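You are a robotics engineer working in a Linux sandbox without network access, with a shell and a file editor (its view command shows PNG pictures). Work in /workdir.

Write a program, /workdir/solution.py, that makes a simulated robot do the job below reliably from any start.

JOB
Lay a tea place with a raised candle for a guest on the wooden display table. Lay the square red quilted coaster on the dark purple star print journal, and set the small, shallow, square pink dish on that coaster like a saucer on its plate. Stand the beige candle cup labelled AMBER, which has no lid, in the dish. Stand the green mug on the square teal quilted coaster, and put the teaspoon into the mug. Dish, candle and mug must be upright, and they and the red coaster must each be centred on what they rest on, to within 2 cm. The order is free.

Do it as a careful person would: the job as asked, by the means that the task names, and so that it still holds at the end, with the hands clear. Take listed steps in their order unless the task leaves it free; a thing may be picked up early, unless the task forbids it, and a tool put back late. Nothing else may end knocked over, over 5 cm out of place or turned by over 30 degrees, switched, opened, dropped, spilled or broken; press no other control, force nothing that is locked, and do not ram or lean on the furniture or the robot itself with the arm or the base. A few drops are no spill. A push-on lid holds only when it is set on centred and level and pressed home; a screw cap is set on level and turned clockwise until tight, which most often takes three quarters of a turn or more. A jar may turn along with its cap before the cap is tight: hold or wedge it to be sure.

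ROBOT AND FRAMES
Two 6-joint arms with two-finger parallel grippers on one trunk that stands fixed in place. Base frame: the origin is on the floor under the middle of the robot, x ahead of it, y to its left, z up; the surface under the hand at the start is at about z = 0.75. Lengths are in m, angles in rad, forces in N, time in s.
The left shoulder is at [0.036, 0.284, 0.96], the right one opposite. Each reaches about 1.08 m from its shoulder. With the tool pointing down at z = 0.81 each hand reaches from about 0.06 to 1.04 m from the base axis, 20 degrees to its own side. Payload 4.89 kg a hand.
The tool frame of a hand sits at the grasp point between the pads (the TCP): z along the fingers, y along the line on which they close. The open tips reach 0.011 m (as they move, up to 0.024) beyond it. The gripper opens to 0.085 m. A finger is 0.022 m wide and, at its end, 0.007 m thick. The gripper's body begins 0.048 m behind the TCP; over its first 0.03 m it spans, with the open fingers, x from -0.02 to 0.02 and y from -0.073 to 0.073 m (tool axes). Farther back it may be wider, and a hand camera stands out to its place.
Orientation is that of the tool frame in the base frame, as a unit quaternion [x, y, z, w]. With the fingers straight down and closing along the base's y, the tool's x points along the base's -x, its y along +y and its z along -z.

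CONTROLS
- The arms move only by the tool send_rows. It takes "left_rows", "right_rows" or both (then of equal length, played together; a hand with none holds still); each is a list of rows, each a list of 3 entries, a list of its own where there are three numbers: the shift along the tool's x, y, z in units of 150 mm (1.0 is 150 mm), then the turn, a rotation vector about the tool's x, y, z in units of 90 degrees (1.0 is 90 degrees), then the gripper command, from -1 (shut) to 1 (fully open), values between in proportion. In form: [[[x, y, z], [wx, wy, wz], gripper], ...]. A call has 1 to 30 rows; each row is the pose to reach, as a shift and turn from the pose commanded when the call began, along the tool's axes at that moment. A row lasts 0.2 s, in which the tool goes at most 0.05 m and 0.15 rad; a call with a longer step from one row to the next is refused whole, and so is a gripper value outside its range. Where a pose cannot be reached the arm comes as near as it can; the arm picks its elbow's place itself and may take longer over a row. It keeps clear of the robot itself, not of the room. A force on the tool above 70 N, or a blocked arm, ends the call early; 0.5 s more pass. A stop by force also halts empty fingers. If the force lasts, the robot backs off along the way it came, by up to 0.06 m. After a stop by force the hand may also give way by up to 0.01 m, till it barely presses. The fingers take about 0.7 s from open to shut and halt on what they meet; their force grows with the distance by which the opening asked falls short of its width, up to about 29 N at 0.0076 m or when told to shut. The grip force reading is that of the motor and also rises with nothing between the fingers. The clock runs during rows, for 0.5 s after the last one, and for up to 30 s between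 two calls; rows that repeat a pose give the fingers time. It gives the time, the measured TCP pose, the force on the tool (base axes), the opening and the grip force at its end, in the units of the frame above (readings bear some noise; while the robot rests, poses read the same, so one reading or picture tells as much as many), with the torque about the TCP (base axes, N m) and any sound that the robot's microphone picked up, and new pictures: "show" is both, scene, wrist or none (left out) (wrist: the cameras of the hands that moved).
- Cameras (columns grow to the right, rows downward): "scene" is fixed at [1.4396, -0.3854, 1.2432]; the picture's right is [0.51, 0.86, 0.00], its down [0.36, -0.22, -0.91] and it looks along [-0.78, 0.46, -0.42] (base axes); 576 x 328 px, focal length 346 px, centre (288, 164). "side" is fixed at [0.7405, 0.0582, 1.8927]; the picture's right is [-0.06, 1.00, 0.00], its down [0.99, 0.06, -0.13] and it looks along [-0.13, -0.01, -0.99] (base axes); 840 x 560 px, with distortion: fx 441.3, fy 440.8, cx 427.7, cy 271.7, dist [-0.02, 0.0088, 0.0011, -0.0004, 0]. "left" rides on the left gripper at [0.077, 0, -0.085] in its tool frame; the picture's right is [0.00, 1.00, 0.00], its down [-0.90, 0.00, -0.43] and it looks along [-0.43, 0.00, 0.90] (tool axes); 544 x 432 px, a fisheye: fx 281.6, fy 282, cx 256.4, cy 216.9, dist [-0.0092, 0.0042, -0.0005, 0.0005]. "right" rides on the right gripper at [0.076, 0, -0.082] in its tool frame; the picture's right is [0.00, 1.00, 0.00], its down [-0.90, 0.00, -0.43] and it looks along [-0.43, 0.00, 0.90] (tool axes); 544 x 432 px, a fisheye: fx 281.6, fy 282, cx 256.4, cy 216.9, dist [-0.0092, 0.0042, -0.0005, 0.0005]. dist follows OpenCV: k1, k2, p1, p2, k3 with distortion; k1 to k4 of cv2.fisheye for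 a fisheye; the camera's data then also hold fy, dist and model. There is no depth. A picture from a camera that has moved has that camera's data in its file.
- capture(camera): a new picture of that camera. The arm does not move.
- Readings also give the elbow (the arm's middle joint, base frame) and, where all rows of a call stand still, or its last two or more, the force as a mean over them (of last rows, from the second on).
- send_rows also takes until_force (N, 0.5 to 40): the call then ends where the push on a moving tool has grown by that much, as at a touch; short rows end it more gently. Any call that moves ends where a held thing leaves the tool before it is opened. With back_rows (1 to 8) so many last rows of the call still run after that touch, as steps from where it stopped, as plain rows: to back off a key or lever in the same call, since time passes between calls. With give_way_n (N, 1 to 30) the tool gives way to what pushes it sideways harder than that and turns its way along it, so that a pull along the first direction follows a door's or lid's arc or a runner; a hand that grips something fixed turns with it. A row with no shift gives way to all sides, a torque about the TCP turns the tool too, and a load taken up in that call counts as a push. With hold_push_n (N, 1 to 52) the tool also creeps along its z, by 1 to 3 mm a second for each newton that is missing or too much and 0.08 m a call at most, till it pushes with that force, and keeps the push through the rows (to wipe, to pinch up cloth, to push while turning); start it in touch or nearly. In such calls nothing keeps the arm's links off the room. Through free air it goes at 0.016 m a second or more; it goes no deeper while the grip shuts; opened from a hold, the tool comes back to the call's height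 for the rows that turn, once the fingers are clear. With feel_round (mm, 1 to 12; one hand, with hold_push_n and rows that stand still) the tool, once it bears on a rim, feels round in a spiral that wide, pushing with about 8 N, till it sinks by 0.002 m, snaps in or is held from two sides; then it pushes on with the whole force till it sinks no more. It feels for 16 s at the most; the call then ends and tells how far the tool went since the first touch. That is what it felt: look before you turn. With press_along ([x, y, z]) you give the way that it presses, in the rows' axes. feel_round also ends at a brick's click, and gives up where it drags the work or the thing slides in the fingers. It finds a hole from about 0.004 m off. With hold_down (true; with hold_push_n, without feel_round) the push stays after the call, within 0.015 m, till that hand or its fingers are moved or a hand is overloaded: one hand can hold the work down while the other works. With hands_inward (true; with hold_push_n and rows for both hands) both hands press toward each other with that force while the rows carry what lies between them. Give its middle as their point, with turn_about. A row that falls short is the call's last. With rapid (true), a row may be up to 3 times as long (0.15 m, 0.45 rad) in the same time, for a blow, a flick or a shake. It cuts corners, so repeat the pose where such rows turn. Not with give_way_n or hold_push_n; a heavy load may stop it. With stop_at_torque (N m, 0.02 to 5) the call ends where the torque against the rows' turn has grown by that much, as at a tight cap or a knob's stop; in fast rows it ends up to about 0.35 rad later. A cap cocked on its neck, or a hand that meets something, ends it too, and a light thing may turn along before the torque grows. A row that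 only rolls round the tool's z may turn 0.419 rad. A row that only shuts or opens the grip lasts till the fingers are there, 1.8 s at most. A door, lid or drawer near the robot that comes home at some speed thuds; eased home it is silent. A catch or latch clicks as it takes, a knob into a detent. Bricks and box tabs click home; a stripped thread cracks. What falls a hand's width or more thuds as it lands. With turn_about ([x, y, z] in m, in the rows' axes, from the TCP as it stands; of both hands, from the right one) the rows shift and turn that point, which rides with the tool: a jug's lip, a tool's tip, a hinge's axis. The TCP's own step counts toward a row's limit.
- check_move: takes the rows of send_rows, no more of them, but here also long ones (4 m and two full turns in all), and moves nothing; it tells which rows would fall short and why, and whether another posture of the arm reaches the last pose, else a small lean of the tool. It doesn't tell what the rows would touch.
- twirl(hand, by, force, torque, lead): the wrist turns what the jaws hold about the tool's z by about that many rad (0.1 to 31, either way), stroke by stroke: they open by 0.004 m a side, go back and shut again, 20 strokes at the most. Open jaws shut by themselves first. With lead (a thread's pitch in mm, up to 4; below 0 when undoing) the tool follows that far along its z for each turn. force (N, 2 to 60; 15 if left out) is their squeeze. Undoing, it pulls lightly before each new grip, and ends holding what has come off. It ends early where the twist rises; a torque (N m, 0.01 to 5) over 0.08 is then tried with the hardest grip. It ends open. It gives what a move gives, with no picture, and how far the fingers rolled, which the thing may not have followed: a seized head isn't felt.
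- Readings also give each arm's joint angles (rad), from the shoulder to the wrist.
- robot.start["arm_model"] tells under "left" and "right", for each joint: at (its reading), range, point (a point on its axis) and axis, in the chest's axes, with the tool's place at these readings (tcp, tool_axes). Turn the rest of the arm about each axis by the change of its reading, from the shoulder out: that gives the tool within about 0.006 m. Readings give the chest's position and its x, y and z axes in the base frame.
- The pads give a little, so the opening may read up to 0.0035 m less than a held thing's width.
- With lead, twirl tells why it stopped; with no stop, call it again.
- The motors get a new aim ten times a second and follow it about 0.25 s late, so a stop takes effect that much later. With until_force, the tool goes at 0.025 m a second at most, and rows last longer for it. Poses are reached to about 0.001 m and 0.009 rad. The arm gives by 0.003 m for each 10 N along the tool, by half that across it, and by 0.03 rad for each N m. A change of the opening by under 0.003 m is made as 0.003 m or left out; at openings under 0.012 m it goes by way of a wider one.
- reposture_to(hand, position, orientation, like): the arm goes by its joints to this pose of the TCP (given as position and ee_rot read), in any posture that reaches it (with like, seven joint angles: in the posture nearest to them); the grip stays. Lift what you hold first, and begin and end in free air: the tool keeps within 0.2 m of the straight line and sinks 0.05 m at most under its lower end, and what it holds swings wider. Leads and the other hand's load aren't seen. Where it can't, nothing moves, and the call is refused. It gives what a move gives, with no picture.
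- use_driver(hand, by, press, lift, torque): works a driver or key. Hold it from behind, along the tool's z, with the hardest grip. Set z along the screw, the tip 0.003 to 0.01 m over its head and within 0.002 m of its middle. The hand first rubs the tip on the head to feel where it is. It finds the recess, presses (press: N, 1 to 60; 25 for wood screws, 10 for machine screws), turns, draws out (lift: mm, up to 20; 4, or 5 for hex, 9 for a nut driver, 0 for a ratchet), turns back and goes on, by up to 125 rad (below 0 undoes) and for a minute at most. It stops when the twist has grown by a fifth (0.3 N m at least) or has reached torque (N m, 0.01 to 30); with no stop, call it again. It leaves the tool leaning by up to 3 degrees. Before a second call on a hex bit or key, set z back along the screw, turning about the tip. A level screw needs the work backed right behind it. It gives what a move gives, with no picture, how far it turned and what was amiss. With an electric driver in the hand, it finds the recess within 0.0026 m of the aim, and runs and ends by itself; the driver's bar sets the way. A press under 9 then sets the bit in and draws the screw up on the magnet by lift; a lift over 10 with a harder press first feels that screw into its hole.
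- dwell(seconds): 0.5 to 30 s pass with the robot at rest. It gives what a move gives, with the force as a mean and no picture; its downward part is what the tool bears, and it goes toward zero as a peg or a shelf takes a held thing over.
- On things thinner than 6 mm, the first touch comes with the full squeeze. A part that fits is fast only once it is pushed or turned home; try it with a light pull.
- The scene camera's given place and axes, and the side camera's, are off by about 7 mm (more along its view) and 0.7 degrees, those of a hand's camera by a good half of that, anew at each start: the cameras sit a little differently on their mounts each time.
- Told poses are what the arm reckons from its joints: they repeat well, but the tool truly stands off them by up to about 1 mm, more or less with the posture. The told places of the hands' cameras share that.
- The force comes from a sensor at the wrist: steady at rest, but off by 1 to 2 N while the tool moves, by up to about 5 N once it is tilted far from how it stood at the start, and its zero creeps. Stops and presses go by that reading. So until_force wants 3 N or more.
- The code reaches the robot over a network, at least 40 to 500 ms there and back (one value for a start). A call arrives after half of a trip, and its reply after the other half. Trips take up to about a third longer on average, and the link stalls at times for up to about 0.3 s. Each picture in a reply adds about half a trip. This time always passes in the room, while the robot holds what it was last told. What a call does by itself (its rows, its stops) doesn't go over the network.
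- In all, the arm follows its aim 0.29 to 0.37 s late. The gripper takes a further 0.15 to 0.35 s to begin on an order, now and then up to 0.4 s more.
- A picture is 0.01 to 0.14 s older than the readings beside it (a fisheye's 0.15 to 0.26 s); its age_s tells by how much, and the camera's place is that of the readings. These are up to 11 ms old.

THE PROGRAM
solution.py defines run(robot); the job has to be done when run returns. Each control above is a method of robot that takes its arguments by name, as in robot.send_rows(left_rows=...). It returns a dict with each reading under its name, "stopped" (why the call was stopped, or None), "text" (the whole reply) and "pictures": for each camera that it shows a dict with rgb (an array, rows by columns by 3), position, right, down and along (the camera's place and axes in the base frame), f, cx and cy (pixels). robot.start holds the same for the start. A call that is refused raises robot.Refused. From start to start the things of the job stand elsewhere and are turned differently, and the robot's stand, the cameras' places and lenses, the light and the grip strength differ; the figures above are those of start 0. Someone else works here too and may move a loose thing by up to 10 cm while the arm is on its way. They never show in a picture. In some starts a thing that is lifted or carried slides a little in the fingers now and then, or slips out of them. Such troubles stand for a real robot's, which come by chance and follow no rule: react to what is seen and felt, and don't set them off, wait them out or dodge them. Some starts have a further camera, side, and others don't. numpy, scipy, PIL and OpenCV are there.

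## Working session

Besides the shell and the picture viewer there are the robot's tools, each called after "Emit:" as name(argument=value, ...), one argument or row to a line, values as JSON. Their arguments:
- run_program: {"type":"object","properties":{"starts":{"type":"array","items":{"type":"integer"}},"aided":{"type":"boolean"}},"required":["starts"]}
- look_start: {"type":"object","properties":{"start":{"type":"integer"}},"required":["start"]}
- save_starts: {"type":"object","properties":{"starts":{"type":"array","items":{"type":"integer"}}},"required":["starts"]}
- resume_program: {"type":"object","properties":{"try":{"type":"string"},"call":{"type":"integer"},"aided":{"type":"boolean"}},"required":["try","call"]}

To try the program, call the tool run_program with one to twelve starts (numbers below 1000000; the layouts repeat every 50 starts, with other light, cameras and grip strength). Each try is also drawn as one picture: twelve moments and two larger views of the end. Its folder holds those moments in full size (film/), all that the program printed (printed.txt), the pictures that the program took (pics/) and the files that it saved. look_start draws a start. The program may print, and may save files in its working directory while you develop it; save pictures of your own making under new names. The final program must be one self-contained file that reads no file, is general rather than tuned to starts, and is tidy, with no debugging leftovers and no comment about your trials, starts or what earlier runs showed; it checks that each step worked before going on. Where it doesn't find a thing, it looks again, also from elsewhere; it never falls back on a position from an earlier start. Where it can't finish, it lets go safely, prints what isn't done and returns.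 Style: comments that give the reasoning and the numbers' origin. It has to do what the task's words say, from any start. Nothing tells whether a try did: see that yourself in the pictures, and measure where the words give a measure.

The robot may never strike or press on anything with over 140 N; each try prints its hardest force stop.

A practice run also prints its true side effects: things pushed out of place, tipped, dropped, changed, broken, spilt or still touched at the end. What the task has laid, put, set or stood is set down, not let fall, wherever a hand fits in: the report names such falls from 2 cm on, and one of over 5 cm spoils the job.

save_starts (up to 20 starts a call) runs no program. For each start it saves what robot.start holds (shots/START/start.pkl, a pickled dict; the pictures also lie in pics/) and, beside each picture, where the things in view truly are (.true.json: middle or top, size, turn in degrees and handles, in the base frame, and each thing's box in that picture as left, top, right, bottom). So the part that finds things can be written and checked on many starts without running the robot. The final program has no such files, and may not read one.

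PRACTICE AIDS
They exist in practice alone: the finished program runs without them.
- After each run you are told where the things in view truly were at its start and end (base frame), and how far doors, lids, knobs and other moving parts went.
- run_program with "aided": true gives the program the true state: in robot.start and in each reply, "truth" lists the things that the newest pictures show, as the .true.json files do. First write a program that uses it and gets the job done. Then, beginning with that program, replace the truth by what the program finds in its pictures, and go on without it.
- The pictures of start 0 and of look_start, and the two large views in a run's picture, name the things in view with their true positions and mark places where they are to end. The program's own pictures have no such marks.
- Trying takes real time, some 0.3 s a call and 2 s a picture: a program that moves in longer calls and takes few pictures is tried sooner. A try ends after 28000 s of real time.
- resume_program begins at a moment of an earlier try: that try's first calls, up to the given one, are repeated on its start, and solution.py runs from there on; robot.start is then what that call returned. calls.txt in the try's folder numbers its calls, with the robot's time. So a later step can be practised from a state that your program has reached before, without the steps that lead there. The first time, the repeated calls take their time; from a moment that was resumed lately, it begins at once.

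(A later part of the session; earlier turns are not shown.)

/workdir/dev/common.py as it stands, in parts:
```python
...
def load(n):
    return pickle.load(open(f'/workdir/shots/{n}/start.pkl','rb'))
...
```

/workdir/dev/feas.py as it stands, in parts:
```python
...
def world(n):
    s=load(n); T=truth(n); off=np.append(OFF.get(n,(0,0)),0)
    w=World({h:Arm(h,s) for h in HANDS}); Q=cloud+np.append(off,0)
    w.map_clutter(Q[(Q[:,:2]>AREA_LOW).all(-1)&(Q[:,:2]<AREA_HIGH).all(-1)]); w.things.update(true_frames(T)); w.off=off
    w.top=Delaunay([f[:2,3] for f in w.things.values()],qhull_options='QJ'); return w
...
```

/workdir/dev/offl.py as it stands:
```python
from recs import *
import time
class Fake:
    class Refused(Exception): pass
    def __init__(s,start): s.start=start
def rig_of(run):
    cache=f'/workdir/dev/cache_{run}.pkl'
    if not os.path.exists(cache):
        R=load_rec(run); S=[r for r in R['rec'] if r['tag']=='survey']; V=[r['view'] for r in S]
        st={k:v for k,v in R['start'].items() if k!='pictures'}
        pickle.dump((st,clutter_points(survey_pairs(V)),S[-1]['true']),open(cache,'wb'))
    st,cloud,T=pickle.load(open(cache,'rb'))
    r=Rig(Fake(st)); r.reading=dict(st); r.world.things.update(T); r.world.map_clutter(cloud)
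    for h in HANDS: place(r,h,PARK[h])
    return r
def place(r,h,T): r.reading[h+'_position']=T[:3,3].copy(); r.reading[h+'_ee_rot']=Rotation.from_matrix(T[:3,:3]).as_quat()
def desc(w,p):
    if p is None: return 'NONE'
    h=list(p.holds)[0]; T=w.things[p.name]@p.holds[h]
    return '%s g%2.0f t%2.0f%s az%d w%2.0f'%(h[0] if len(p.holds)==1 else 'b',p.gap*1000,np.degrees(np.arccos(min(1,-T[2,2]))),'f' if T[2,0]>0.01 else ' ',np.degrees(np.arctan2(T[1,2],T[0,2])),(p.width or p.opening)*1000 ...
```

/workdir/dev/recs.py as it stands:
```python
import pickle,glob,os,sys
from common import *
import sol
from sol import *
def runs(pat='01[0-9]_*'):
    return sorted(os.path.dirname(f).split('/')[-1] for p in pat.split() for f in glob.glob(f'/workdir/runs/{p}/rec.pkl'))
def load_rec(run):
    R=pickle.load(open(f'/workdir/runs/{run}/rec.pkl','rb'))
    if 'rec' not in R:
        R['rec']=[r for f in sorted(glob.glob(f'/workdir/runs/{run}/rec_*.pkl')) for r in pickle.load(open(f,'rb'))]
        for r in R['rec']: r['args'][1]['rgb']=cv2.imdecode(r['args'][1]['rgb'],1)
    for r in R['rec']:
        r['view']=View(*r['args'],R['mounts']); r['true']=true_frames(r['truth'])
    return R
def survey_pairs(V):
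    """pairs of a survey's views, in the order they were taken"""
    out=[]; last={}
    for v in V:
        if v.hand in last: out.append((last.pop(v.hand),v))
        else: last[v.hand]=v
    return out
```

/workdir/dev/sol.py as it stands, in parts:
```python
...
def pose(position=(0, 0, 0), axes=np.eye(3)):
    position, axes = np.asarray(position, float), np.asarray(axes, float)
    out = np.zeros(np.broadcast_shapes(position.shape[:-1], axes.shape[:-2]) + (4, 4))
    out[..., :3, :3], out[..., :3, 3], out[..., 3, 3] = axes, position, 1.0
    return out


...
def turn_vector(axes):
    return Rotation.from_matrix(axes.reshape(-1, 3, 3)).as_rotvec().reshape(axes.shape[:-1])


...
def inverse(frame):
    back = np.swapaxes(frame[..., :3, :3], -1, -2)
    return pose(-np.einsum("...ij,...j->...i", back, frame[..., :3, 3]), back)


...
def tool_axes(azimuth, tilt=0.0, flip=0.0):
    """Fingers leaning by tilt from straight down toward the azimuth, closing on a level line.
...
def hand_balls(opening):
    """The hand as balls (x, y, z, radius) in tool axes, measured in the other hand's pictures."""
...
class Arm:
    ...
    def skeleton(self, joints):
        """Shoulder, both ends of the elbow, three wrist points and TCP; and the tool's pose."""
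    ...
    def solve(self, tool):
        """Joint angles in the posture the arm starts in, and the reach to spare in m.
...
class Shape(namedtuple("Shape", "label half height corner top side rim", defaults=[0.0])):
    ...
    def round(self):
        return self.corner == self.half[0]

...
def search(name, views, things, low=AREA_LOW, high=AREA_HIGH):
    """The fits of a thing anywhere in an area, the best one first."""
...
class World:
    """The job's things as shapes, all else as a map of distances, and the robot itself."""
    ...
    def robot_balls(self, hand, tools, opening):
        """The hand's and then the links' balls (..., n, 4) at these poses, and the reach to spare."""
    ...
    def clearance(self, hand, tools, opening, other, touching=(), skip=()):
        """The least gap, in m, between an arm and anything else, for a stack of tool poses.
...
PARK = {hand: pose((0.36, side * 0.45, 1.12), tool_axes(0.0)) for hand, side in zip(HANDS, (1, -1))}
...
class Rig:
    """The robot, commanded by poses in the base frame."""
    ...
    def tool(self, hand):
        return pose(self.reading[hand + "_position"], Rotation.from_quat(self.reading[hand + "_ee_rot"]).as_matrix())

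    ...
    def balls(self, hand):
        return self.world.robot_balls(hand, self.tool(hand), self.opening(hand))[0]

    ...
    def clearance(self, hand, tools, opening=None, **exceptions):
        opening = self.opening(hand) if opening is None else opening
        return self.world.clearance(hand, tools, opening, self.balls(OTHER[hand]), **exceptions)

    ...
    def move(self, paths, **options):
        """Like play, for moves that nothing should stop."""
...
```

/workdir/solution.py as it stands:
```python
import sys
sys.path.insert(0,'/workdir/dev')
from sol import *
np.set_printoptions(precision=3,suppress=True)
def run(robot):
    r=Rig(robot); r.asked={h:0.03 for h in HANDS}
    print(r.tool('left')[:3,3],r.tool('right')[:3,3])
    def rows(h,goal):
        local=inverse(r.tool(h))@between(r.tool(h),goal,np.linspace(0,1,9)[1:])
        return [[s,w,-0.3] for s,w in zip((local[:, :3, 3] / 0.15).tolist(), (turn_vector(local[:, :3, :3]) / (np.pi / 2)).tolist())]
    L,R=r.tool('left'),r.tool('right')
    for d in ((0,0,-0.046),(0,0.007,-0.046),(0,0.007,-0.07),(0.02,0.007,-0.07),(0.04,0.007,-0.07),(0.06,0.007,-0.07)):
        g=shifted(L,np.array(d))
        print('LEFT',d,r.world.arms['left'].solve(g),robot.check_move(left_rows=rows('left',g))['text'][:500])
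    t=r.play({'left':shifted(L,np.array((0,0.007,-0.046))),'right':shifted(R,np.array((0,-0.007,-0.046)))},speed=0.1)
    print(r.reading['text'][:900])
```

Emit:
resume_program(
  try="027_start26",
  call=68,
)

```text
start 26: the program ran to its end; ended at 155 s after 7 calls; force stops 0; side effects: none; picture: runs/028_start26/film.png
truly, at the start (base frame, m): quilted blossom print coaster middle [0.3, 0.24, 0.752], turned -90.0 degrees; cloth-bound star print journal middle [0.477, 0.238, 0.758], turned -9.0 degrees; pin dish middle [0.906, 0.002, 0.761], turned 26.0 degrees; scented candle middle [0.612, 0.155, 0.794], turned 75.0 degrees; mug middle [0.395, -0.116, 0.797], turned -90.0 degrees; quilted tiger print coaster middle [0.337, 0.035, 0.752], turned 176.0 degrees; teaspoon middle [0.455, -0.276, 0.757], turned 85.0 degrees; ticket roll middle [0.55, -0.05, 0.778], turned -90.0 degrees; thank-you card middle [0.54, -0.2, 0.75], turned -88.0 degrees; quilted tiger print clutch middle [0.691, 0.561, 1.034], turned -93.0 degrees; embossing press lever middle [0.806, -0.36, 1.013], turned to -0.0 degrees (shut 0.0, open 58.0); security tag pin middle [0.665, -0.292, 0.765], turned -90.0 degrees; thank-you card middle [0.54, -0.31, 0.75], turned -92.0 degrees; ticket printer print key middle [0.816, -0.168, 0.842], slid to -0.0 (shut 0.0, open 0.002); security tag middle [0.665, -0.3, 0.76], turned -90.0 degrees; brass tag tray middle [0.665, -0.34, 0.759], turned -90.0 degrees
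truly, at the end (base frame, m): quilted blossom print coaster middle [0.3, 0.24, 0.752], turned -90.0 degrees; cloth-bound star print journal middle [0.477, 0.238, 0.758], turned -9.0 degrees; pin dish middle [0.906, 0.002, 0.761], turned 26.0 degrees; scented candle middle [0.612, 0.155, 0.794], turned 75.0 degrees; mug middle [0.395, -0.116, 0.797], turned -90.0 degrees; quilted tiger print coaster middle [0.337, 0.035, 0.752], turned 176.0 degrees; teaspoon middle [0.455, -0.276, 0.757], turned 85.0 degrees; folded orange grove print pyjama shorts middle [0.361, 0.496, 0.781], turned -90.0 degrees; folded orange grove print pyjama shorts middle [0.366, 0.499, 0.802], turned -92.0 degrees; folded orange grove print pyjama shorts middle [0.356, 0.499, 0.76], turned -92.0 degrees; ticket roll middle [0.55, -0.05, 0.778], turned -90.0 degrees; star print scrunchie middle [0.594, 0.598, 0.765], turned -90.0 degrees; thank-you card middle [0.54, -0.2, 0.75], turned -88.0 degrees
truly, parts that move: embossing press lever turns from 0 (shut) to 58 (open) degrees: -0 at the start, -0 to -0 on the way, -0 at the end; ticket printer print key slides from 0 (shut) to 2 (open) mm: -0 at the start, -0 to -0 on the way, -0 at the end; ticket printer lid turns from 0 (shut) to 105 (open) degrees: -0 at the start, -0 to -0 on the way, -0 at the end; ticket printer power dial turns from 0 (shut) to 90 (open) degrees: 0 at the start, 0 to 0 on the way, 0 at the end
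[0.301 0.319 0.844] [0.301 0.157 0.845]
LEFT (0, 0, -0.046) (array([-0.139, -0.172,  2.783,  2.607,  1.573, -1.709]), np.float64(0.009789545029735398)) left hand would fall short: row 8 (row 8: the arm would meet the robot's body; short by 0.005 m and 0.0 rad; no clear posture reaches the last pose from here; it does with the tool turned by [0.0, 0.262, 0.0] rad about the base axes)
LEFT (0, 0.007, -0.046) (array([-0.17 , -0.183,  2.79 ,  2.603,  1.573, -1.74 ]), np.float64(0.008478289143099055)) left hand would fall short: row 7, 8 (row 7: the arm would meet the robot's body; short by 0.004 m and 0.0 rad; no clear posture reaches the last pose from here; it does with the tool turned by [0.0, 0.262, 0.0] rad about the base axes)
LEFT (0, 0.007, -0.07) (array([-0.17 , -0.028,  2.82 ,  2.788,  1.573, -1.74 ]), np.float64(0.0024987365671687526)) left hand would fall short: row 5, 6, 7, 8 (row 5: the arm would meet the robot's body; short by 0.007 m and 0.0 rad; no clear posture reaches the last pose from here; it does with the tool turned by [0.0, 0.262, 0.0] rad about the base axes)
LEFT (0.02, 0.007, -0.07) (array([-0.156,  0.023,  2.769,  2.788,  1.573, -1.726]), np.float64(0.012656423848350647)) every row is in reach
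LEFT (0.04, 0.007, -0.07) (array([-0.145,  0.068,  2.718,  2.782,  1.573, -1.714]), np.float64(0.022886903116786924)) every row is in reach
LEFT (0.06, 0.007, -0.07) (array([-0.135,  0.108,  2.666,  2.771,  1.573, -1.704]), np.float64(0.033175646496941054)) every row is in reach
time: 155.0
left_position: [0.3013, 0.3247, 0.8083]
left_ee_rot: [0.707, 0.708, -0.001, -0.002]
left_force: [-0.3, 0.1, 0.3]
left_torque: [0.0, -0.04, -0.02]
left_width: 0.03
left_grip_force: 0.1
left_joint angles: [-0.164, -0.236, 0.0, 2.773, 2.532, 1.573, -1.733]
left_elbow: [-0.0369, 0.397, 1.3729]
left hand out of reach, approached as far as the arm can: row 3 (row 3: the arm would meet the robot's body; short by 0.01 m and 0.0 rad)
right_position: [0.3008, 0.1506, 0.7983]
right_ee_rot: [0.707, -0.707, 0.001, 0.002]
right_force: [-0.2, 1.1, 0.4]
right_torque: [-0.16, -0.03, 0.01]
right_width: 0.0297
right_grip_force: 0.0
right_joint angles: [0.955, 0.569, 0.0, 1.787, 2.351, 1.573, -0.616]
right_elbow: [0.1871, -0.2291, 1.318]
left joints allow a turn about the tool's z of: [1.222, -4.712]
right joints allow a turn about the tool's z of: [3.665, -2.443]
chest position: [0.0001, -0.0,
```

```bash
cd /workdir/dev; cat > probe_body.py <<'EOF'
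import sys,re,pickle
sys.path.insert(0,'/workdir/dev')
from sol import *
def run(robot):
    r=Rig(robot); r.move(PARK); rng=np.random.default_rng(1); out=[]
    for k in range(700):
        h='left' if k%4 else 'right'; sd=1 if h=='left' else -1
        az=rng.uniform(-np.pi,np.pi); tilt=np.radians(rng.choice([0,0,0,0,15,30,45])); flip=rng.integers(2) if tilt else 0
        y=rng.uniform(-0.2,0.5); z=rng.choice([0.775,0.775,0.81,0.85,0.9,1.0,1.1])
        ax=tool_axes(sd*az,tilt,flip)
        line=pose(np.stack([np.linspace(0.52,0.16,25),np.full(25,sd*y),np.full(25,z)],-1),ax)
        q,sp=r.world.arms[h].solve(line)
        if sp[0]<0.01: continue
        q0=r.world.arms[h].solve(r.tool(h))[0]
        lead=r.world.arms[h].skeleton(q0+np.linspace(0,1,7)[1:-1,None]*(q[0]-q0))[1]
        P=np.concatenate([lead,line]); local=inverse(r.tool(h))@P
        rows=[[s,w,1.0] for s,w in zip((local[:, :3, 3] / 0.15).tolist(), (turn_vector(local[:, :3, :3]) / (np.pi / 2)).tolist())]
        try: t=robot.check_move(**{h+'_rows':rows})['text']
        except robot.Refused as e: t='REFUSED '+str(e)
        out.append((h,P,t))
    pickle.dump((out,{k:v for k,v in robot.start.items() if k!='pictures'}),open('body.pkl','wb')); print(len(out))
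EOF
cp probe_body.py ../solution.py
```

```text
(no output)
```

Emit:
run_program(
  starts=[26],
  aided=true,
)

```text
start 26: the program ran to its end; ended at 53 s after 658 calls; force stops 0; side effects: none; picture: runs/029_start26/film.png
truly, at the start (base frame, m): quilted blossom print coaster middle [0.3, 0.24, 0.752], turned -90.0 degrees; cloth-bound star print journal middle [0.477, 0.238, 0.758], turned -9.0 degrees; pin dish middle [0.906, 0.002, 0.761], turned 26.0 degrees; scented candle middle [0.612, 0.155, 0.794], turned 75.0 degrees; mug middle [0.395, -0.116, 0.797], turned -90.0 degrees; quilted tiger print coaster middle [0.337, 0.035, 0.752], turned 176.0 degrees; teaspoon middle [0.455, -0.276, 0.757], turned 85.0 degrees; ticket roll middle [0.55, -0.05, 0.778], turned -90.0 degrees; thank-you card middle [0.54, -0.2, 0.75], turned -88.0 degrees; quilted tiger print clutch middle [0.691, 0.561, 1.034], turned -93.0 degrees; embossing press lever middle [0.806, -0.36, 1.013], turned to -0.0 degrees (shut 0.0, open 58.0); security tag pin middle [0.665, -0.292, 0.765], turned -90.0 degrees; thank-you card middle [0.54, -0.31, 0.75], turned -92.0 degrees; ticket printer print key middle [0.816, -0.168, 0.842], slid to -0.0 (shut 0.0, open 0.002); security tag middle [0.665, -0.3, 0.76], turned -90.0 degrees; brass tag tray middle [0.665, -0.34, 0.759], turned -90.0 degrees
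truly, at the end (base frame, m): quilted blossom print coaster middle [0.3, 0.24, 0.752], turned -90.0 degrees; cloth-bound star print journal middle [0.477, 0.238, 0.758], turned -9.0 degrees; pin dish middle [0.906, 0.002, 0.761], turned 26.0 degrees; scented candle middle [0.612, 0.155, 0.794], turned 75.0 degrees; mug middle [0.395, -0.116, 0.797], turned -90.0 degrees; quilted tiger print coaster middle [0.337, 0.035, 0.752], turned 176.0 degrees; teaspoon middle [0.455, -0.276, 0.757], turned 85.0 degrees; folded orange grove print pyjama shorts middle [0.366, 0.499, 0.802], turned -92.0 degrees; folded orange grove print pyjama shorts middle [0.361, 0.496, 0.781], turned -90.0 degrees; quilted tiger print clutch middle [0.691, 0.561, 1.034], turned -93.0 degrees; folded orange grove print pyjama shorts middle [0.356, 0.499, 0.76], turned -92.0 degrees; gift tag middle [0.51, -0.46, 0.75], turned -90.0 degrees; wrapped lemon print soap bar middle [0.53, -0.59, 0.765], turned -86.0 degrees; thank-you card middle [0.54, -0.31, 0.75], turned -92.0 degrees; gift tag middle [0.59, -0.46, 0.75], turned -87.0 degrees
truly, parts that move: embossing press lever turns from 0 (shut) to 58 (open) degrees: -0 at the start, -0 to -0 on the way, -0 at the end; ticket printer print key slides from 0 (shut) to 2 (open) mm: -0 at the start, -0 to -0 on the way, -0 at the end
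657
```

```bash
cd /workdir/dev; cat > t_body.py <<'EOF'
from offl import *
import re,collections
np.set_printoptions(precision=2,suppress=True,linewidth=200)
out,st=pickle.load(open('/workdir/runs/029_start26/body.pkl','rb'))
W=World({h:Arm(h,st) for h in HANDS}); C=collections.Counter(); B=[]; OK=[]
for h,P,t in out:
    other=W.robot_balls(OTHER[h],PARK[OTHER[h]],OPEN)[0]
    g=W.clearance(h,P,OPEN,other); q,sp=W.arms[h].solve(P)
    m=re.search(r'\(row (\d+): ([^;]*);',t)
    k=int(m.group(1))-1 if m else 30
    C[m.group(2) if m else t[:25]]+=1
    if 5<k: OK+= [(h,P[j],q[j],g[j]) for j in range(5,k)]
    if m and k>=5: B.append((g[k],g[k-1],m.group(2)[:40],h,P[k],q[k],k))
if __name__=='__main__':
    print(C); print(len(B),'boundaries; model says clear (> -3mm) at',sum(b[0]>-0.003 for b in B))
    for b in sorted(B,key=lambda b:-b[0])[:int(sys.argv[1])]:
        T=b[4]; print('%.0f/%.0f'%(b[0]*1e3,b[1]*1e3),b[2][14:],b[3][0],T[:3,3],'t%.0f'%np.degrees(np.arccos(min(1,-T[2,2]))),b[5],b[6])
EOF
python3 t_body.py 45
```

```text
Counter({"the arm would meet the robot's body": 373, 'every row is in reach': 198, 'joint 6 at its end (1 is at the shoulder)': 52, 'the arm would meet the other arm': 31, "the arm can't take that pose from this posture": 3})
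459 boundaries; model says clear (> -3mm) at 193
88/88  end (1 is at the shoulder l [ 0.52 -0.1   0.85] t15 [ 0.7   0.59  1.68  2.48  1.72 -2.55] 5
88/88  end (1 is at the shoulder r [0.52 0.16 0.9 ] t0 [ 0.72  0.68  1.29  1.96  1.57 -2.46] 5
88/88  end (1 is at the shoulder r [0.52 0.08 0.9 ] t0 [ 0.63  0.55  1.5   2.05  1.57 -2.57] 5
70/88  end (1 is at the shoulder r [0.52 0.16 0.85] t0 [ 0.72  0.73  1.33  2.06  1.57 -2.72] 5
69/83 meet the robot's body l [0.16 0.4  1.  ] t45 [-0.07 -0.56  2.36  1.12  2.02 -0.5 ] 29
69/75 meet the robot's body l [0.16 0.32 0.9 ] t45 [-0.29 -0.4   2.54  1.35  1.59 -0.02] 29
67/66 meet the other arm l [ 0.22 -0.18  0.9 ] t15 [1.06 0.52 1.5  1.78 1.47 0.37] 25
67/79 meet the other arm l [ 0.24 -0.2   0.9 ] t0 [1.08 0.46 1.64 2.1  1.57 0.43] 24
64/70 meet the robot's body l [0.22 0.25 1.  ] t45 [-0.4  -0.58  2.35  1.07  1.2  -2.75] 25
62/88  end (1 is at the shoulder r [ 0.52 -0.05  1.  ] t30 [ 0.53  0.14  2.02  2.64  1.78 -2.76] 5
62/88  end (1 is at the shoulder l [0.52 0.07 0.9 ] t0 [ 0.41  0.33  1.84  2.17  1.57 -2.76] 5
62/72 meet the robot's body l [0.16 0.38 1.  ] t45 [ 0.3  -0.6   2.39  1.18  2.11  2.5 ] 29
62/88  end (1 is at the shoulder r [0.52 0.16 0.9 ] t0 [ 0.71  0.67  1.3   1.97  1.57 -2.77] 5
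57/67 meet the robot's body l [0.3  0.47 1.  ] t45 [-1.45 -0.61  2.37  1.06  1.17 -2.71] 20
56/88  end (1 is at the shoulder l [ 0.52 -0.    0.85] t0 [ 0.52  0.49  1.75  2.24  1.57 -2.8 ] 5
54/88  end (1 is at the shoulder l [0.52 0.02 0.9 ] t0 [ 0.49  0.39  1.75  2.14  1.57 -2.8 ] 5
54/56 meet the robot's body r [ 0.33 -0.47  0.9 ] t45 [-1.41 -0.49  2.61  1.5   1.06 -2.54] 18
52/88  end (1 is at the shoulder r [ 0.52 -0.07  1.  ] t0 [ 0.41  0.22  1.7   1.92  1.57 -2.81] 5
51/63 meet the other arm l [ 0.25 -0.18  0.9 ] t0 [1.05 0.43 1.69 2.12 1.57 1.69] 23
47/88  end (1 is at the shoulder r [0.52 0.11 0.85] t0 [ 0.67  0.65  1.47  2.12  1.57 -2.84] 5
46/50 meet the robot's body r [ 0.22 -0.27  1.  ] t45 [-0.44 -0.54  2.33  1.05  1.29 -2.85] 25
45/56 meet the other arm r [0.19 0.17 0.9 ] t0 [1.13 0.38 1.77 2.14 1.57 2.75] 27
44/88  end (1 is at the shoulder r [0.52 0.02 0.78] t0 [ 0.55  0.64  1.75  2.38  1.57 -2.61] 5
44/88  end (1 is at the shoulder l [ 0.52 -0.06  0.78] t0 [ 0.61  0.69  1.64  2.33  1.57 -2.81] 5
44/88  end (1 is at the shoulder l [ 0.52 -0.19  0.78] t0 [ 0.75  0.87  1.29  2.16  1.57 -2.79] 5
44/88  end (1 is at the shoulder l [ 0.52 -0.03  0.78] t0 [ 0.57  0.65  1.71  2.37  1.57 -2.74] 5
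44/88  end (1 is at the shoulder l [ 0.52 -0.1   0.78] t0 [ 0.66  0.74  1.54  2.28  1.57 -2.71] 5
44/88  end (1 is at the shoulder l [0.52 0.02 0.78] t0 [ 0.5   0.6   1.83  2.42  1.57 -2.75] 5
41/52 meet the other arm l [ 0.22 -0.15  0.9 ] t0 [1.07 0.36 1.8  2.15 1.57 1.85] 25
40/88  end (1 is at the shoulder l [ 0.52 -0.04  0.78] t30 [ 0.65  0.69  1.99  3.16  1.79 -2.75] 5
40/88  end (1 is at the shoulder r [0.52 0.05 0.9 ] t45 [ 0.5   0.9   0.89  1.04  1.31 -2.87] 5
40/88  end (1 is at the shoulder l [0.52 0.08 0.9 ] t0 [ 0.4   0.32  1.85  2.17  1.57 -2.87] 5
39/49 meet the other arm l [ 0.18 -0.18  1.  ] t30 [0.97 0.34 1.56 1.67 1.1  1.08] 28
39/88  end (1 is at the shoulder r [ 0.52 -0.48  0.78] t0 [-0.41  0.36  2.26  2.62  1.57  2.88] 5
39/50 meet the other arm l [ 0.21 -0.14  0.9 ] t0 [1.09 0.34 1.83 2.16 1.57 2.1 ] 26
38/41 meet the robot's body l [0.3  0.47 0.85] t45 [-1.47 -0.34  2.69  1.66  1.17 -2.7 ] 20
37/88  end (1 is at the shoulder l [0.52 0.   0.81] t0 [ 0.52  0.55  1.78  2.33  1.57 -2.89] 5
37/51 meet the robot's body l [0.22 0.28 1.  ] t30 [-0.41 -0.74  2.36  1.16  1.32  0.46] 25
36/88  end (1 is at the shoulder l [0.52 0.5  0.81] t30 [-0.39  0.49  1.84  1.82  1.71  2.9 ] 5
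35/67  end (1 is at the shoulder l [ 0.52 -0.15  1.  ] t30 [ 0.64  0.94  0.52  0.97  1.38 -2.79] 5
34/33 meet the other arm l [ 0.3  -0.18  0.9 ] t30 [1.15 0.63 1.38 1.73 2.02 2.16] 20
29/36 meet the other arm l [ 0.24 -0.2   0.85] t0 [1.08 0.53 1.69 2.21 1.57 0.23] 24
28/88  end (1 is at the shoulder r [0.52 0.09 0.78] t30 [ 0.68  0.73  1.9   3.14  1.69 -2.93] 5
28/88  end (1 is at the shoulder l [ 0.52 -0.17  0.81] t0 [ 0.73  0.79  1.34  2.13  1.57 -2.94] 5
28/37 meet the robot's body l [0.25 0.37 0.85] t30 [-0.95 -0.59  2.72  1.63  1.37 -2.79] 23
```

```bash
cd /workdir/dev; cat > t_body2.py <<'EOF'
from t_body import *
a=W.arms['left']; print('base',a.base,a.offsets,a.upper,a.fore,a.wrist,a.tool)
n=len(hand_balls(OPEN))
for why in ("robot's body","other arm"):
  S=[b for b in B if why in b[2]]; print(why,len(S),'model clear',sum(b[0]>-0.003 for b in S))
  for b in sorted(S,key=lambda b:-b[0])[:(36 if 'body' in why else 8)]:
    h,T=b[3],b[4]; balls=W.robot_balls(h,T,OPEN)[0].copy(); balls[:,:3]*=W.arms[h].mirror
    base=a.base*(1,1 if 'body' in why else -1,1)
    # distance of hand and wrist balls to the base column's axis (z up to shoulder height)
    idx=np.r_[np.arange(n),np.arange(n+Arm.LONG_LINK_BALLS-3,len(balls))]
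    p=balls[idx]; d=np.hypot(np.hypot(*(p[:,:2]-base[:2]).T),np.maximum(p[:,2]-base[2],0))-p[:,3]
    k=np.argmin(d)
    print('%.0f'%(b[0]*1e3),h[0],T[:3,3],'t%.0f'%np.degrees(np.arccos(min(1,-T[2,2]))),b[5],'col %.0f'%(1e3*d[k]),idx[k]-n,p[k,:3])
EOF
python3 t_body2.py
```

```text
base [0.06 0.42 0.96] [np.float64(-0.13804190000000002), np.float64(-0.007027300000000006), np.float64(-0.13399504999999998)] 0.42500127274600674 0.3919986700632789 0.1000020698047716 0.24197078
robot's body 373 model clear 142
69 l [0.16 0.4  1.  ] t45 [-0.07 -0.56  2.36  1.12  2.02 -0.5 ] col 91 -26 [0.13 0.36 1.  ]
69 l [0.16 0.32 0.9 ] t45 [-0.29 -0.4   2.54  1.35  1.59 -0.02] col 96 -12 [0.15 0.36 0.91]
64 l [0.22 0.25 1.  ] t45 [-0.4  -0.58  2.35  1.07  1.2  -2.75] col 170 -21 [0.19 0.3  1.02]
62 l [0.16 0.38 1.  ] t45 [ 0.3  -0.6   2.39  1.18  2.11  2.5 ] col 81 -17 [0.11 0.37 1.  ]
57 l [0.3  0.47 1.  ] t45 [-1.45 -0.61  2.37  1.06  1.17 -2.71] col 174 -21 [0.23 0.46 1.02]
54 r [ 0.33 -0.47  0.9 ] t45 [-1.41 -0.49  2.61  1.5   1.06 -2.54] col 153 14 [0.08 0.52 1.15]
46 r [ 0.22 -0.27  1.  ] t45 [-0.44 -0.54  2.33  1.05  1.29 -2.85] col 158 -10 [0.19 0.33 1.02]
38 l [0.3  0.47 0.85] t45 [-1.47 -0.34  2.69  1.66  1.17 -2.7 ] col 123 15 [0.08 0.55 1.09]
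37 l [0.22 0.28 1.  ] t30 [-0.41 -0.74  2.36  1.16  1.32  0.46] col 155 -10 [0.18 0.33 1.03]
28 l [0.25 0.37 0.85] t30 [-0.95 -0.59  2.72  1.63  1.37 -2.79] col 113 15 [0.12 0.49 1.11]
26 l [0.24 0.49 0.85] t30 [-1.48 -0.53  2.69  1.66  1.43 -2.89] col 120 -21 [0.17 0.49 0.88]
26 l [0.18 0.2  0.85] t30 [-0.04 -0.56  2.74  1.8   1.2   0.75] col 104 15 [0.16 0.42 1.1 ]
26 l [0.22 0.44 0.85] t45 [-1.25 -0.23  2.61  1.59  1.53  0.04] col 111 -12 [0.17 0.46 0.86]
26 r [ 0.18 -0.48  0.85] t45 [-0.56 -0.21  2.64  1.82  2.1  -0.62] col 92 -15 [0.15 0.44 0.85]
26 r [ 0.21 -0.25  0.85] t45 [-0.43 -0.34  2.68  1.61  1.24 -2.79] col 127 15 [0.19 0.47 1.09]
25 r [ 0.24 -0.36  0.81] t30 [-0.56 -0.24  2.7   1.94  1.52  0.1 ] col 122 15 [0.19 0.49 1.07]
22 l [0.18 0.39 0.85] t30 [ 0.02 -0.59  2.77  1.88  2.01 -0.94] col 82 -26 [0.13 0.37 0.85]
22 l [0.28 0.45 0.85] t0 [-0.8  -0.64  2.77  2.13  1.57 -0.25] col 91 15 [0.12 0.47 1.09]
21 l [0.16 0.22 0.85] t0 [ 0.45 -0.65  2.78  2.13  1.57 -0.44] col 91 15 [0.13 0.38 1.09]
21 l [0.24 0.34 0.81] t30 [-0.56 -0.28  2.72  1.93  1.46  0.2 ] col 112 15 [0.18 0.49 1.07]
20 l [0.27 0.34 0.85] t0 [-0.28 -0.66  2.78  2.12  1.57 -0.74] col 90 15 [0.13 0.43 1.09]
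20 r [ 0.33 -0.32  0.85] t30 [-0.68 -0.54  2.78  2.03  1.09  1.13] col 88 15 [0.13 0.47 1.08]
20 l [0.28 0.41 0.85] t0 [-0.62 -0.66  2.78  2.12  1.57 -1.63] col 90 15 [0.12 0.46 1.09]
20 l [0.24 0.23 0.81] t0 [ 0.26 -0.27  2.78  2.52  1.57  0.64] col 87 15 [0.17 0.38 1.05]
20 r [ 0.31 -0.37  0.81] t0 [-0.35 -0.27  2.78  2.52  1.57 -1.61] col 87 15 [0.17 0.45 1.05]
19 l [0.36 0.33 0.81] t30 [0.18 0.2  2.79 3.28 2.01 0.94] col 87 15 [0.2  0.39 0.99]
19 l [0.31 0.17 0.9 ] t45 [0.71 0.05 2.79 3.49 2.04 0.54] col 86 15 [0.16 0.32 1.01]
19 r [ 0.31 -0.47  0.81] t0 [-0.74 -0.27  2.79  2.52  1.57 -0.81] col 86 15 [0.15 0.49 1.05]
19 l [0.28 0.29 0.81] t0 [-0.03 -0.27  2.79  2.52  1.57 -1.68] col 86 15 [0.18 0.42 1.05]
19 l [0.31 0.38 0.81] t0 [-0.39 -0.27  2.79  2.51  1.57 -1.75] col 86 15 [0.17 0.46 1.05]
18 l [0.45 0.43 0.78] t30 [-0.71  0.42  2.79  3.48  1.12  2.14] col 85 15 [0.18 0.51 0.96]
18 r [ 0.28 -0.3   0.81] t0 [-0.04 -0.28  2.79  2.51  1.57 -0.42] col 85 15 [0.17 0.42 1.05]
18 l [0.25 0.25 0.81] t0 [ 0.16 -0.28  2.79  2.51  1.57 -1.72] col 85 15 [0.17 0.39 1.05]
18 l [0.31 0.46 0.81] t0 [-0.7  -0.28  2.79  2.51  1.57 -0.73] col 85 15 [0.15 0.49 1.05]
18 l [0.31 0.45 0.81] t0 [-0.7  -0.28  2.79  2.51  1.57 -0.67] col 84 15 [0.15 0.49 1.05]
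18 l [0.31 0.45 0.81] t0 [-0.69 -0.28  2.79  2.51  1.57 -1.77] col 84 15 [0.15 0.49 1.05]
other arm 31 model clear 22
67 l [ 0.22 -0.18  0.9 ] t15 [1.06 0.52 1.5  1.78 1.47 0.37] col 212 -21 [ 0.19 -0.23  0.93]
67 l [ 0.24 -0.2   0.9 ] t0 [1.08 0.46 1.64 2.1  1.57 0.43] col 211 -21 [ 0.2  -0.24  0.93]
51 l [ 0.25 -0.18  0.9 ] t0 [1.05 0.43 1.69 2.12 1.57 1.69] col 215 -3 [ 0.19 -0.22  1.  ]
45 r [0.19 0.17 0.9 ] t0 [1.13 0.38 1.77 2.14 1.57 2.75] col 200 -3 [ 0.19 -0.25  1.  ]
41 l [ 0.22 -0.15  0.9 ] t0 [1.07 0.36 1.8  2.15 1.57 1.85] col 219 -3 [ 0.16 -0.21  1.  ]
39 l [ 0.18 -0.18  1.  ] t30 [0.97 0.34 1.56 1.67 1.1  1.08] col 224 -26 [ 0.17 -0.23  1.  ]
39 l [ 0.21 -0.14  0.9 ] t0 [1.09 0.34 1.83 2.16 1.57 2.1 ] col 215 -3 [ 0.16 -0.21  1.  ]
34 l [ 0.3  -0.18  0.9 ] t30 [1.15 0.63 1.38 1.73 2.02 2.16] col 202 -3 [ 0.23 -0.27  0.94]
```

```bash
cd /workdir/dev; cat > t_body3.py <<'EOF'
from t_body import *
n=len(hand_balls(OPEN))
def feats(h,T,q):
    a=W.arms[h]; balls=W.robot_balls(h,T,OPEN)[0]; P=a.skeleton(q)[0]
    sh=np.linspace(0,1,15); up=P[0]+sh[:,None]*(P[1]-P[0])
    out=[]
    for grp in (balls[n+18:],balls[:n]):
        d=np.linalg.norm(grp[:,None,:3]-up,axis=-1)-grp[:,3:]; i,j=np.unravel_index(d.argmin(),d.shape); out+=[d.min(),i,sh[j]]
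    return out
S=[b for b in B if 'body' in b[2] and b[5][2]<2.765]
print(len(S))
for b in sorted(S,key=lambda b:-b[0])[:30]: print('%.0f'%(b[0]*1e3),b[4][:3,3],b[5],'wrist %.3f #%d s%.2f  hand %.3f #%d s%.2f'%tuple(feats(b[3],b[4],b[5])))
F=np.array([feats(*o[:3])+[o[2][2]] for o in OK]); print('ok: wrist',np.percentile(F[:,0],[0,0.1,0.5,1,2]).round(3).tolist(),'hand',np.percentile(F[:,3],[0,0.1,0.5,1,2]).round(3).tolist(),'q3',np.percentile(F[:,6],[99,99.5,99.9,100]).round(3).tolist())
print('q3 at other boundaries',np.percentile([b[5][2] for b in B if 'body' in b[2] and b[5][2]>2.74],[0,5,25,50]).round(3).tolist())
for b in B:
    if 'other' in b[2] and b[0]>-0.003:
        h=b[3]; o=OTHER[h]; P=W.arms[o].skeleton(W.arms[o].solve(PARK[o])[0])[0]; balls=W.robot_balls(h,b[4],OPEN)[0]
        d=np.linalg.norm(balls[:,:3]-P[0],axis=-1)-balls[:,3]; print('%.0f:%.3f'%(b[0]*1e3,d.min()),end=' ')
EOF
python3 t_body3.py
```

```text
219
69 [0.16 0.4  1.  ] [-0.07 -0.56  2.36  1.12  2.02 -0.5 ] wrist 0.222 #7 s0.07  hand 0.098 #3 s0.00
69 [0.16 0.32 0.9 ] [-0.29 -0.4   2.54  1.35  1.59 -0.02] wrist 0.166 #7 s0.00  hand 0.074 #25 s0.07
64 [0.22 0.25 1.  ] [-0.4  -0.58  2.35  1.07  1.2  -2.75] wrist 0.214 #7 s0.07  hand 0.074 #5 s0.00
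62 [0.16 0.38 1.  ] [ 0.3  -0.6   2.39  1.18  2.11  2.5 ] wrist 0.218 #0 s0.36  hand 0.111 #18 s0.00
57 [0.3  0.47 1.  ] [-1.45 -0.61  2.37  1.06  1.17 -2.71] wrist 0.208 #7 s0.07  hand 0.073 #5 s0.00
54 [ 0.33 -0.47  0.9 ] [-1.41 -0.49  2.61  1.5   1.06 -2.54] wrist 0.145 #0 s0.29  hand 0.081 #19 s0.00
46 [ 0.22 -0.27  1.  ] [-0.44 -0.54  2.33  1.05  1.29 -2.85] wrist 0.219 #7 s0.07  hand 0.068 #11 s0.00
38 [0.3  0.47 0.85] [-1.47 -0.34  2.69  1.66  1.17 -2.7 ] wrist 0.115 #0 s0.21  hand 0.087 #8 s0.00
37 [0.22 0.28 1.  ] [-0.41 -0.74  2.36  1.16  1.32  0.46] wrist 0.219 #7 s0.07  hand 0.069 #13 s0.00
28 [0.25 0.37 0.85] [-0.95 -0.59  2.72  1.63  1.37 -2.79] wrist 0.107 #0 s0.21  hand 0.070 #27 s0.00
26 [0.24 0.49 0.85] [-1.48 -0.53  2.69  1.66  1.43 -2.89] wrist 0.115 #0 s0.21  hand 0.075 #27 s0.00
26 [0.18 0.2  0.85] [-0.04 -0.56  2.74  1.8   1.2   0.75] wrist 0.096 #0 s0.21  hand 0.086 #20 s0.00
26 [0.22 0.44 0.85] [-1.25 -0.23  2.61  1.59  1.53  0.04] wrist 0.144 #0 s0.29  hand 0.065 #25 s0.00
26 [ 0.18 -0.48  0.85] [-0.56 -0.21  2.64  1.82  2.1  -0.62] wrist 0.128 #0 s0.21  hand 0.130 #20 s0.00
26 [ 0.21 -0.25  0.85] [-0.43 -0.34  2.68  1.61  1.24 -2.79] wrist 0.120 #0 s0.21  hand 0.085 #19 s0.00
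25 [ 0.24 -0.36  0.81] [-0.56 -0.24  2.7   1.94  1.52  0.1 ] wrist 0.108 #0 s0.21  hand 0.076 #25 s0.00
21 [0.24 0.34 0.81] [-0.56 -0.28  2.72  1.93  1.46  0.2 ] wrist 0.100 #0 s0.21  hand 0.072 #25 s0.00
16 [0.21 0.38 1.  ] [-0.82 -0.74  2.35  1.09  1.58 -0.02] wrist 0.214 #7 s0.07  hand 0.078 #2 s0.00
9 [0.46 0.24 0.78] [-0.12  0.87  2.72  4.3   1.19  2.73] wrist 0.093 #4 s0.36  hand 0.197 #24 s0.43
3 [ 0.46 -0.32  0.78] [-0.1   0.92  2.73  4.44  1.56 -0.01] wrist 0.073 #4 s0.36  hand 0.183 #24 s0.43
-6 [0.18 0.3  0.81] [-0.1  -0.28  2.72  1.92  1.6  -0.05] wrist 0.101 #0 s0.21  hand 0.065 #25 s0.00
-9 [0.19 0.3  0.81] [-0.39 -0.08  2.66  1.8   1.48  0.1 ] wrist 0.122 #0 s0.21  hand 0.071 #25 s0.00
-10 [0.18 0.08 0.81] [ 1.04  0.12  2.55  2.77  1.81 -1.98] wrist 0.151 #0 s0.21  hand 0.292 #9 s0.00
-10 [ 0.21 -0.04  0.81] [ 0.98  0.3   2.37  2.93  1.57 -0.01] wrist 0.209 #0 s0.29  hand 0.346 #25 s0.07
-10 [0.21 0.13 0.81] [ 0.67 -0.04  2.62  2.59  1.57 -1.53] wrist 0.126 #0 s0.21  hand 0.229 #9 s0.00
-11 [0.24 0.17 0.78] [ 0.85  0.26  2.45  2.4   2.   -0.92] wrist 0.181 #0 s0.29  hand 0.286 #9 s0.00
-11 [0.24 0.16 0.78] [0.87 0.27 2.44 2.41 2.01 2.2 ] wrist 0.184 #0 s0.29  hand 0.291 #20 s0.00
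-11 [0.19 0.13 0.81] [1.1  0.45 1.96 2.41 1.57 0.6 ] wrist 0.296 #0 s0.64  hand 0.436 #25 s0.36
-11 [0.21 0.02 0.81] [ 0.9   0.2   2.35  2.55  1.57 -0.45] wrist 0.212 #0 s0.36  hand 0.318 #25 s0.00
-11 [0.21 0.18 0.81] [ 0.54 -0.15  2.71  2.56  1.57 -1.39] wrist 0.094 #0 s0.14  hand 0.190 #9 s0.00
ok: wrist [0.064, 0.067, 0.076, 0.08, 0.09] hand [0.067, 0.087, 0.101, 0.114, 0.131] q3 [2.759, 2.772, 2.787, 2.795]
q3 at other boundaries [2.747, 2.769, 2.79, 2.798]
14:0.185 14:0.101 67:0.075 -3:0.074 23:0.082 34:0.078 8:0.085 19:0.079 41:0.086 67:0.075 8:0.069 45:0.068 9:0.101 4:0.075 12:0.105 51:0.081 39:0.083 15:0.076 29:0.079 39:0.091 4:0.082 11:0.097 
```

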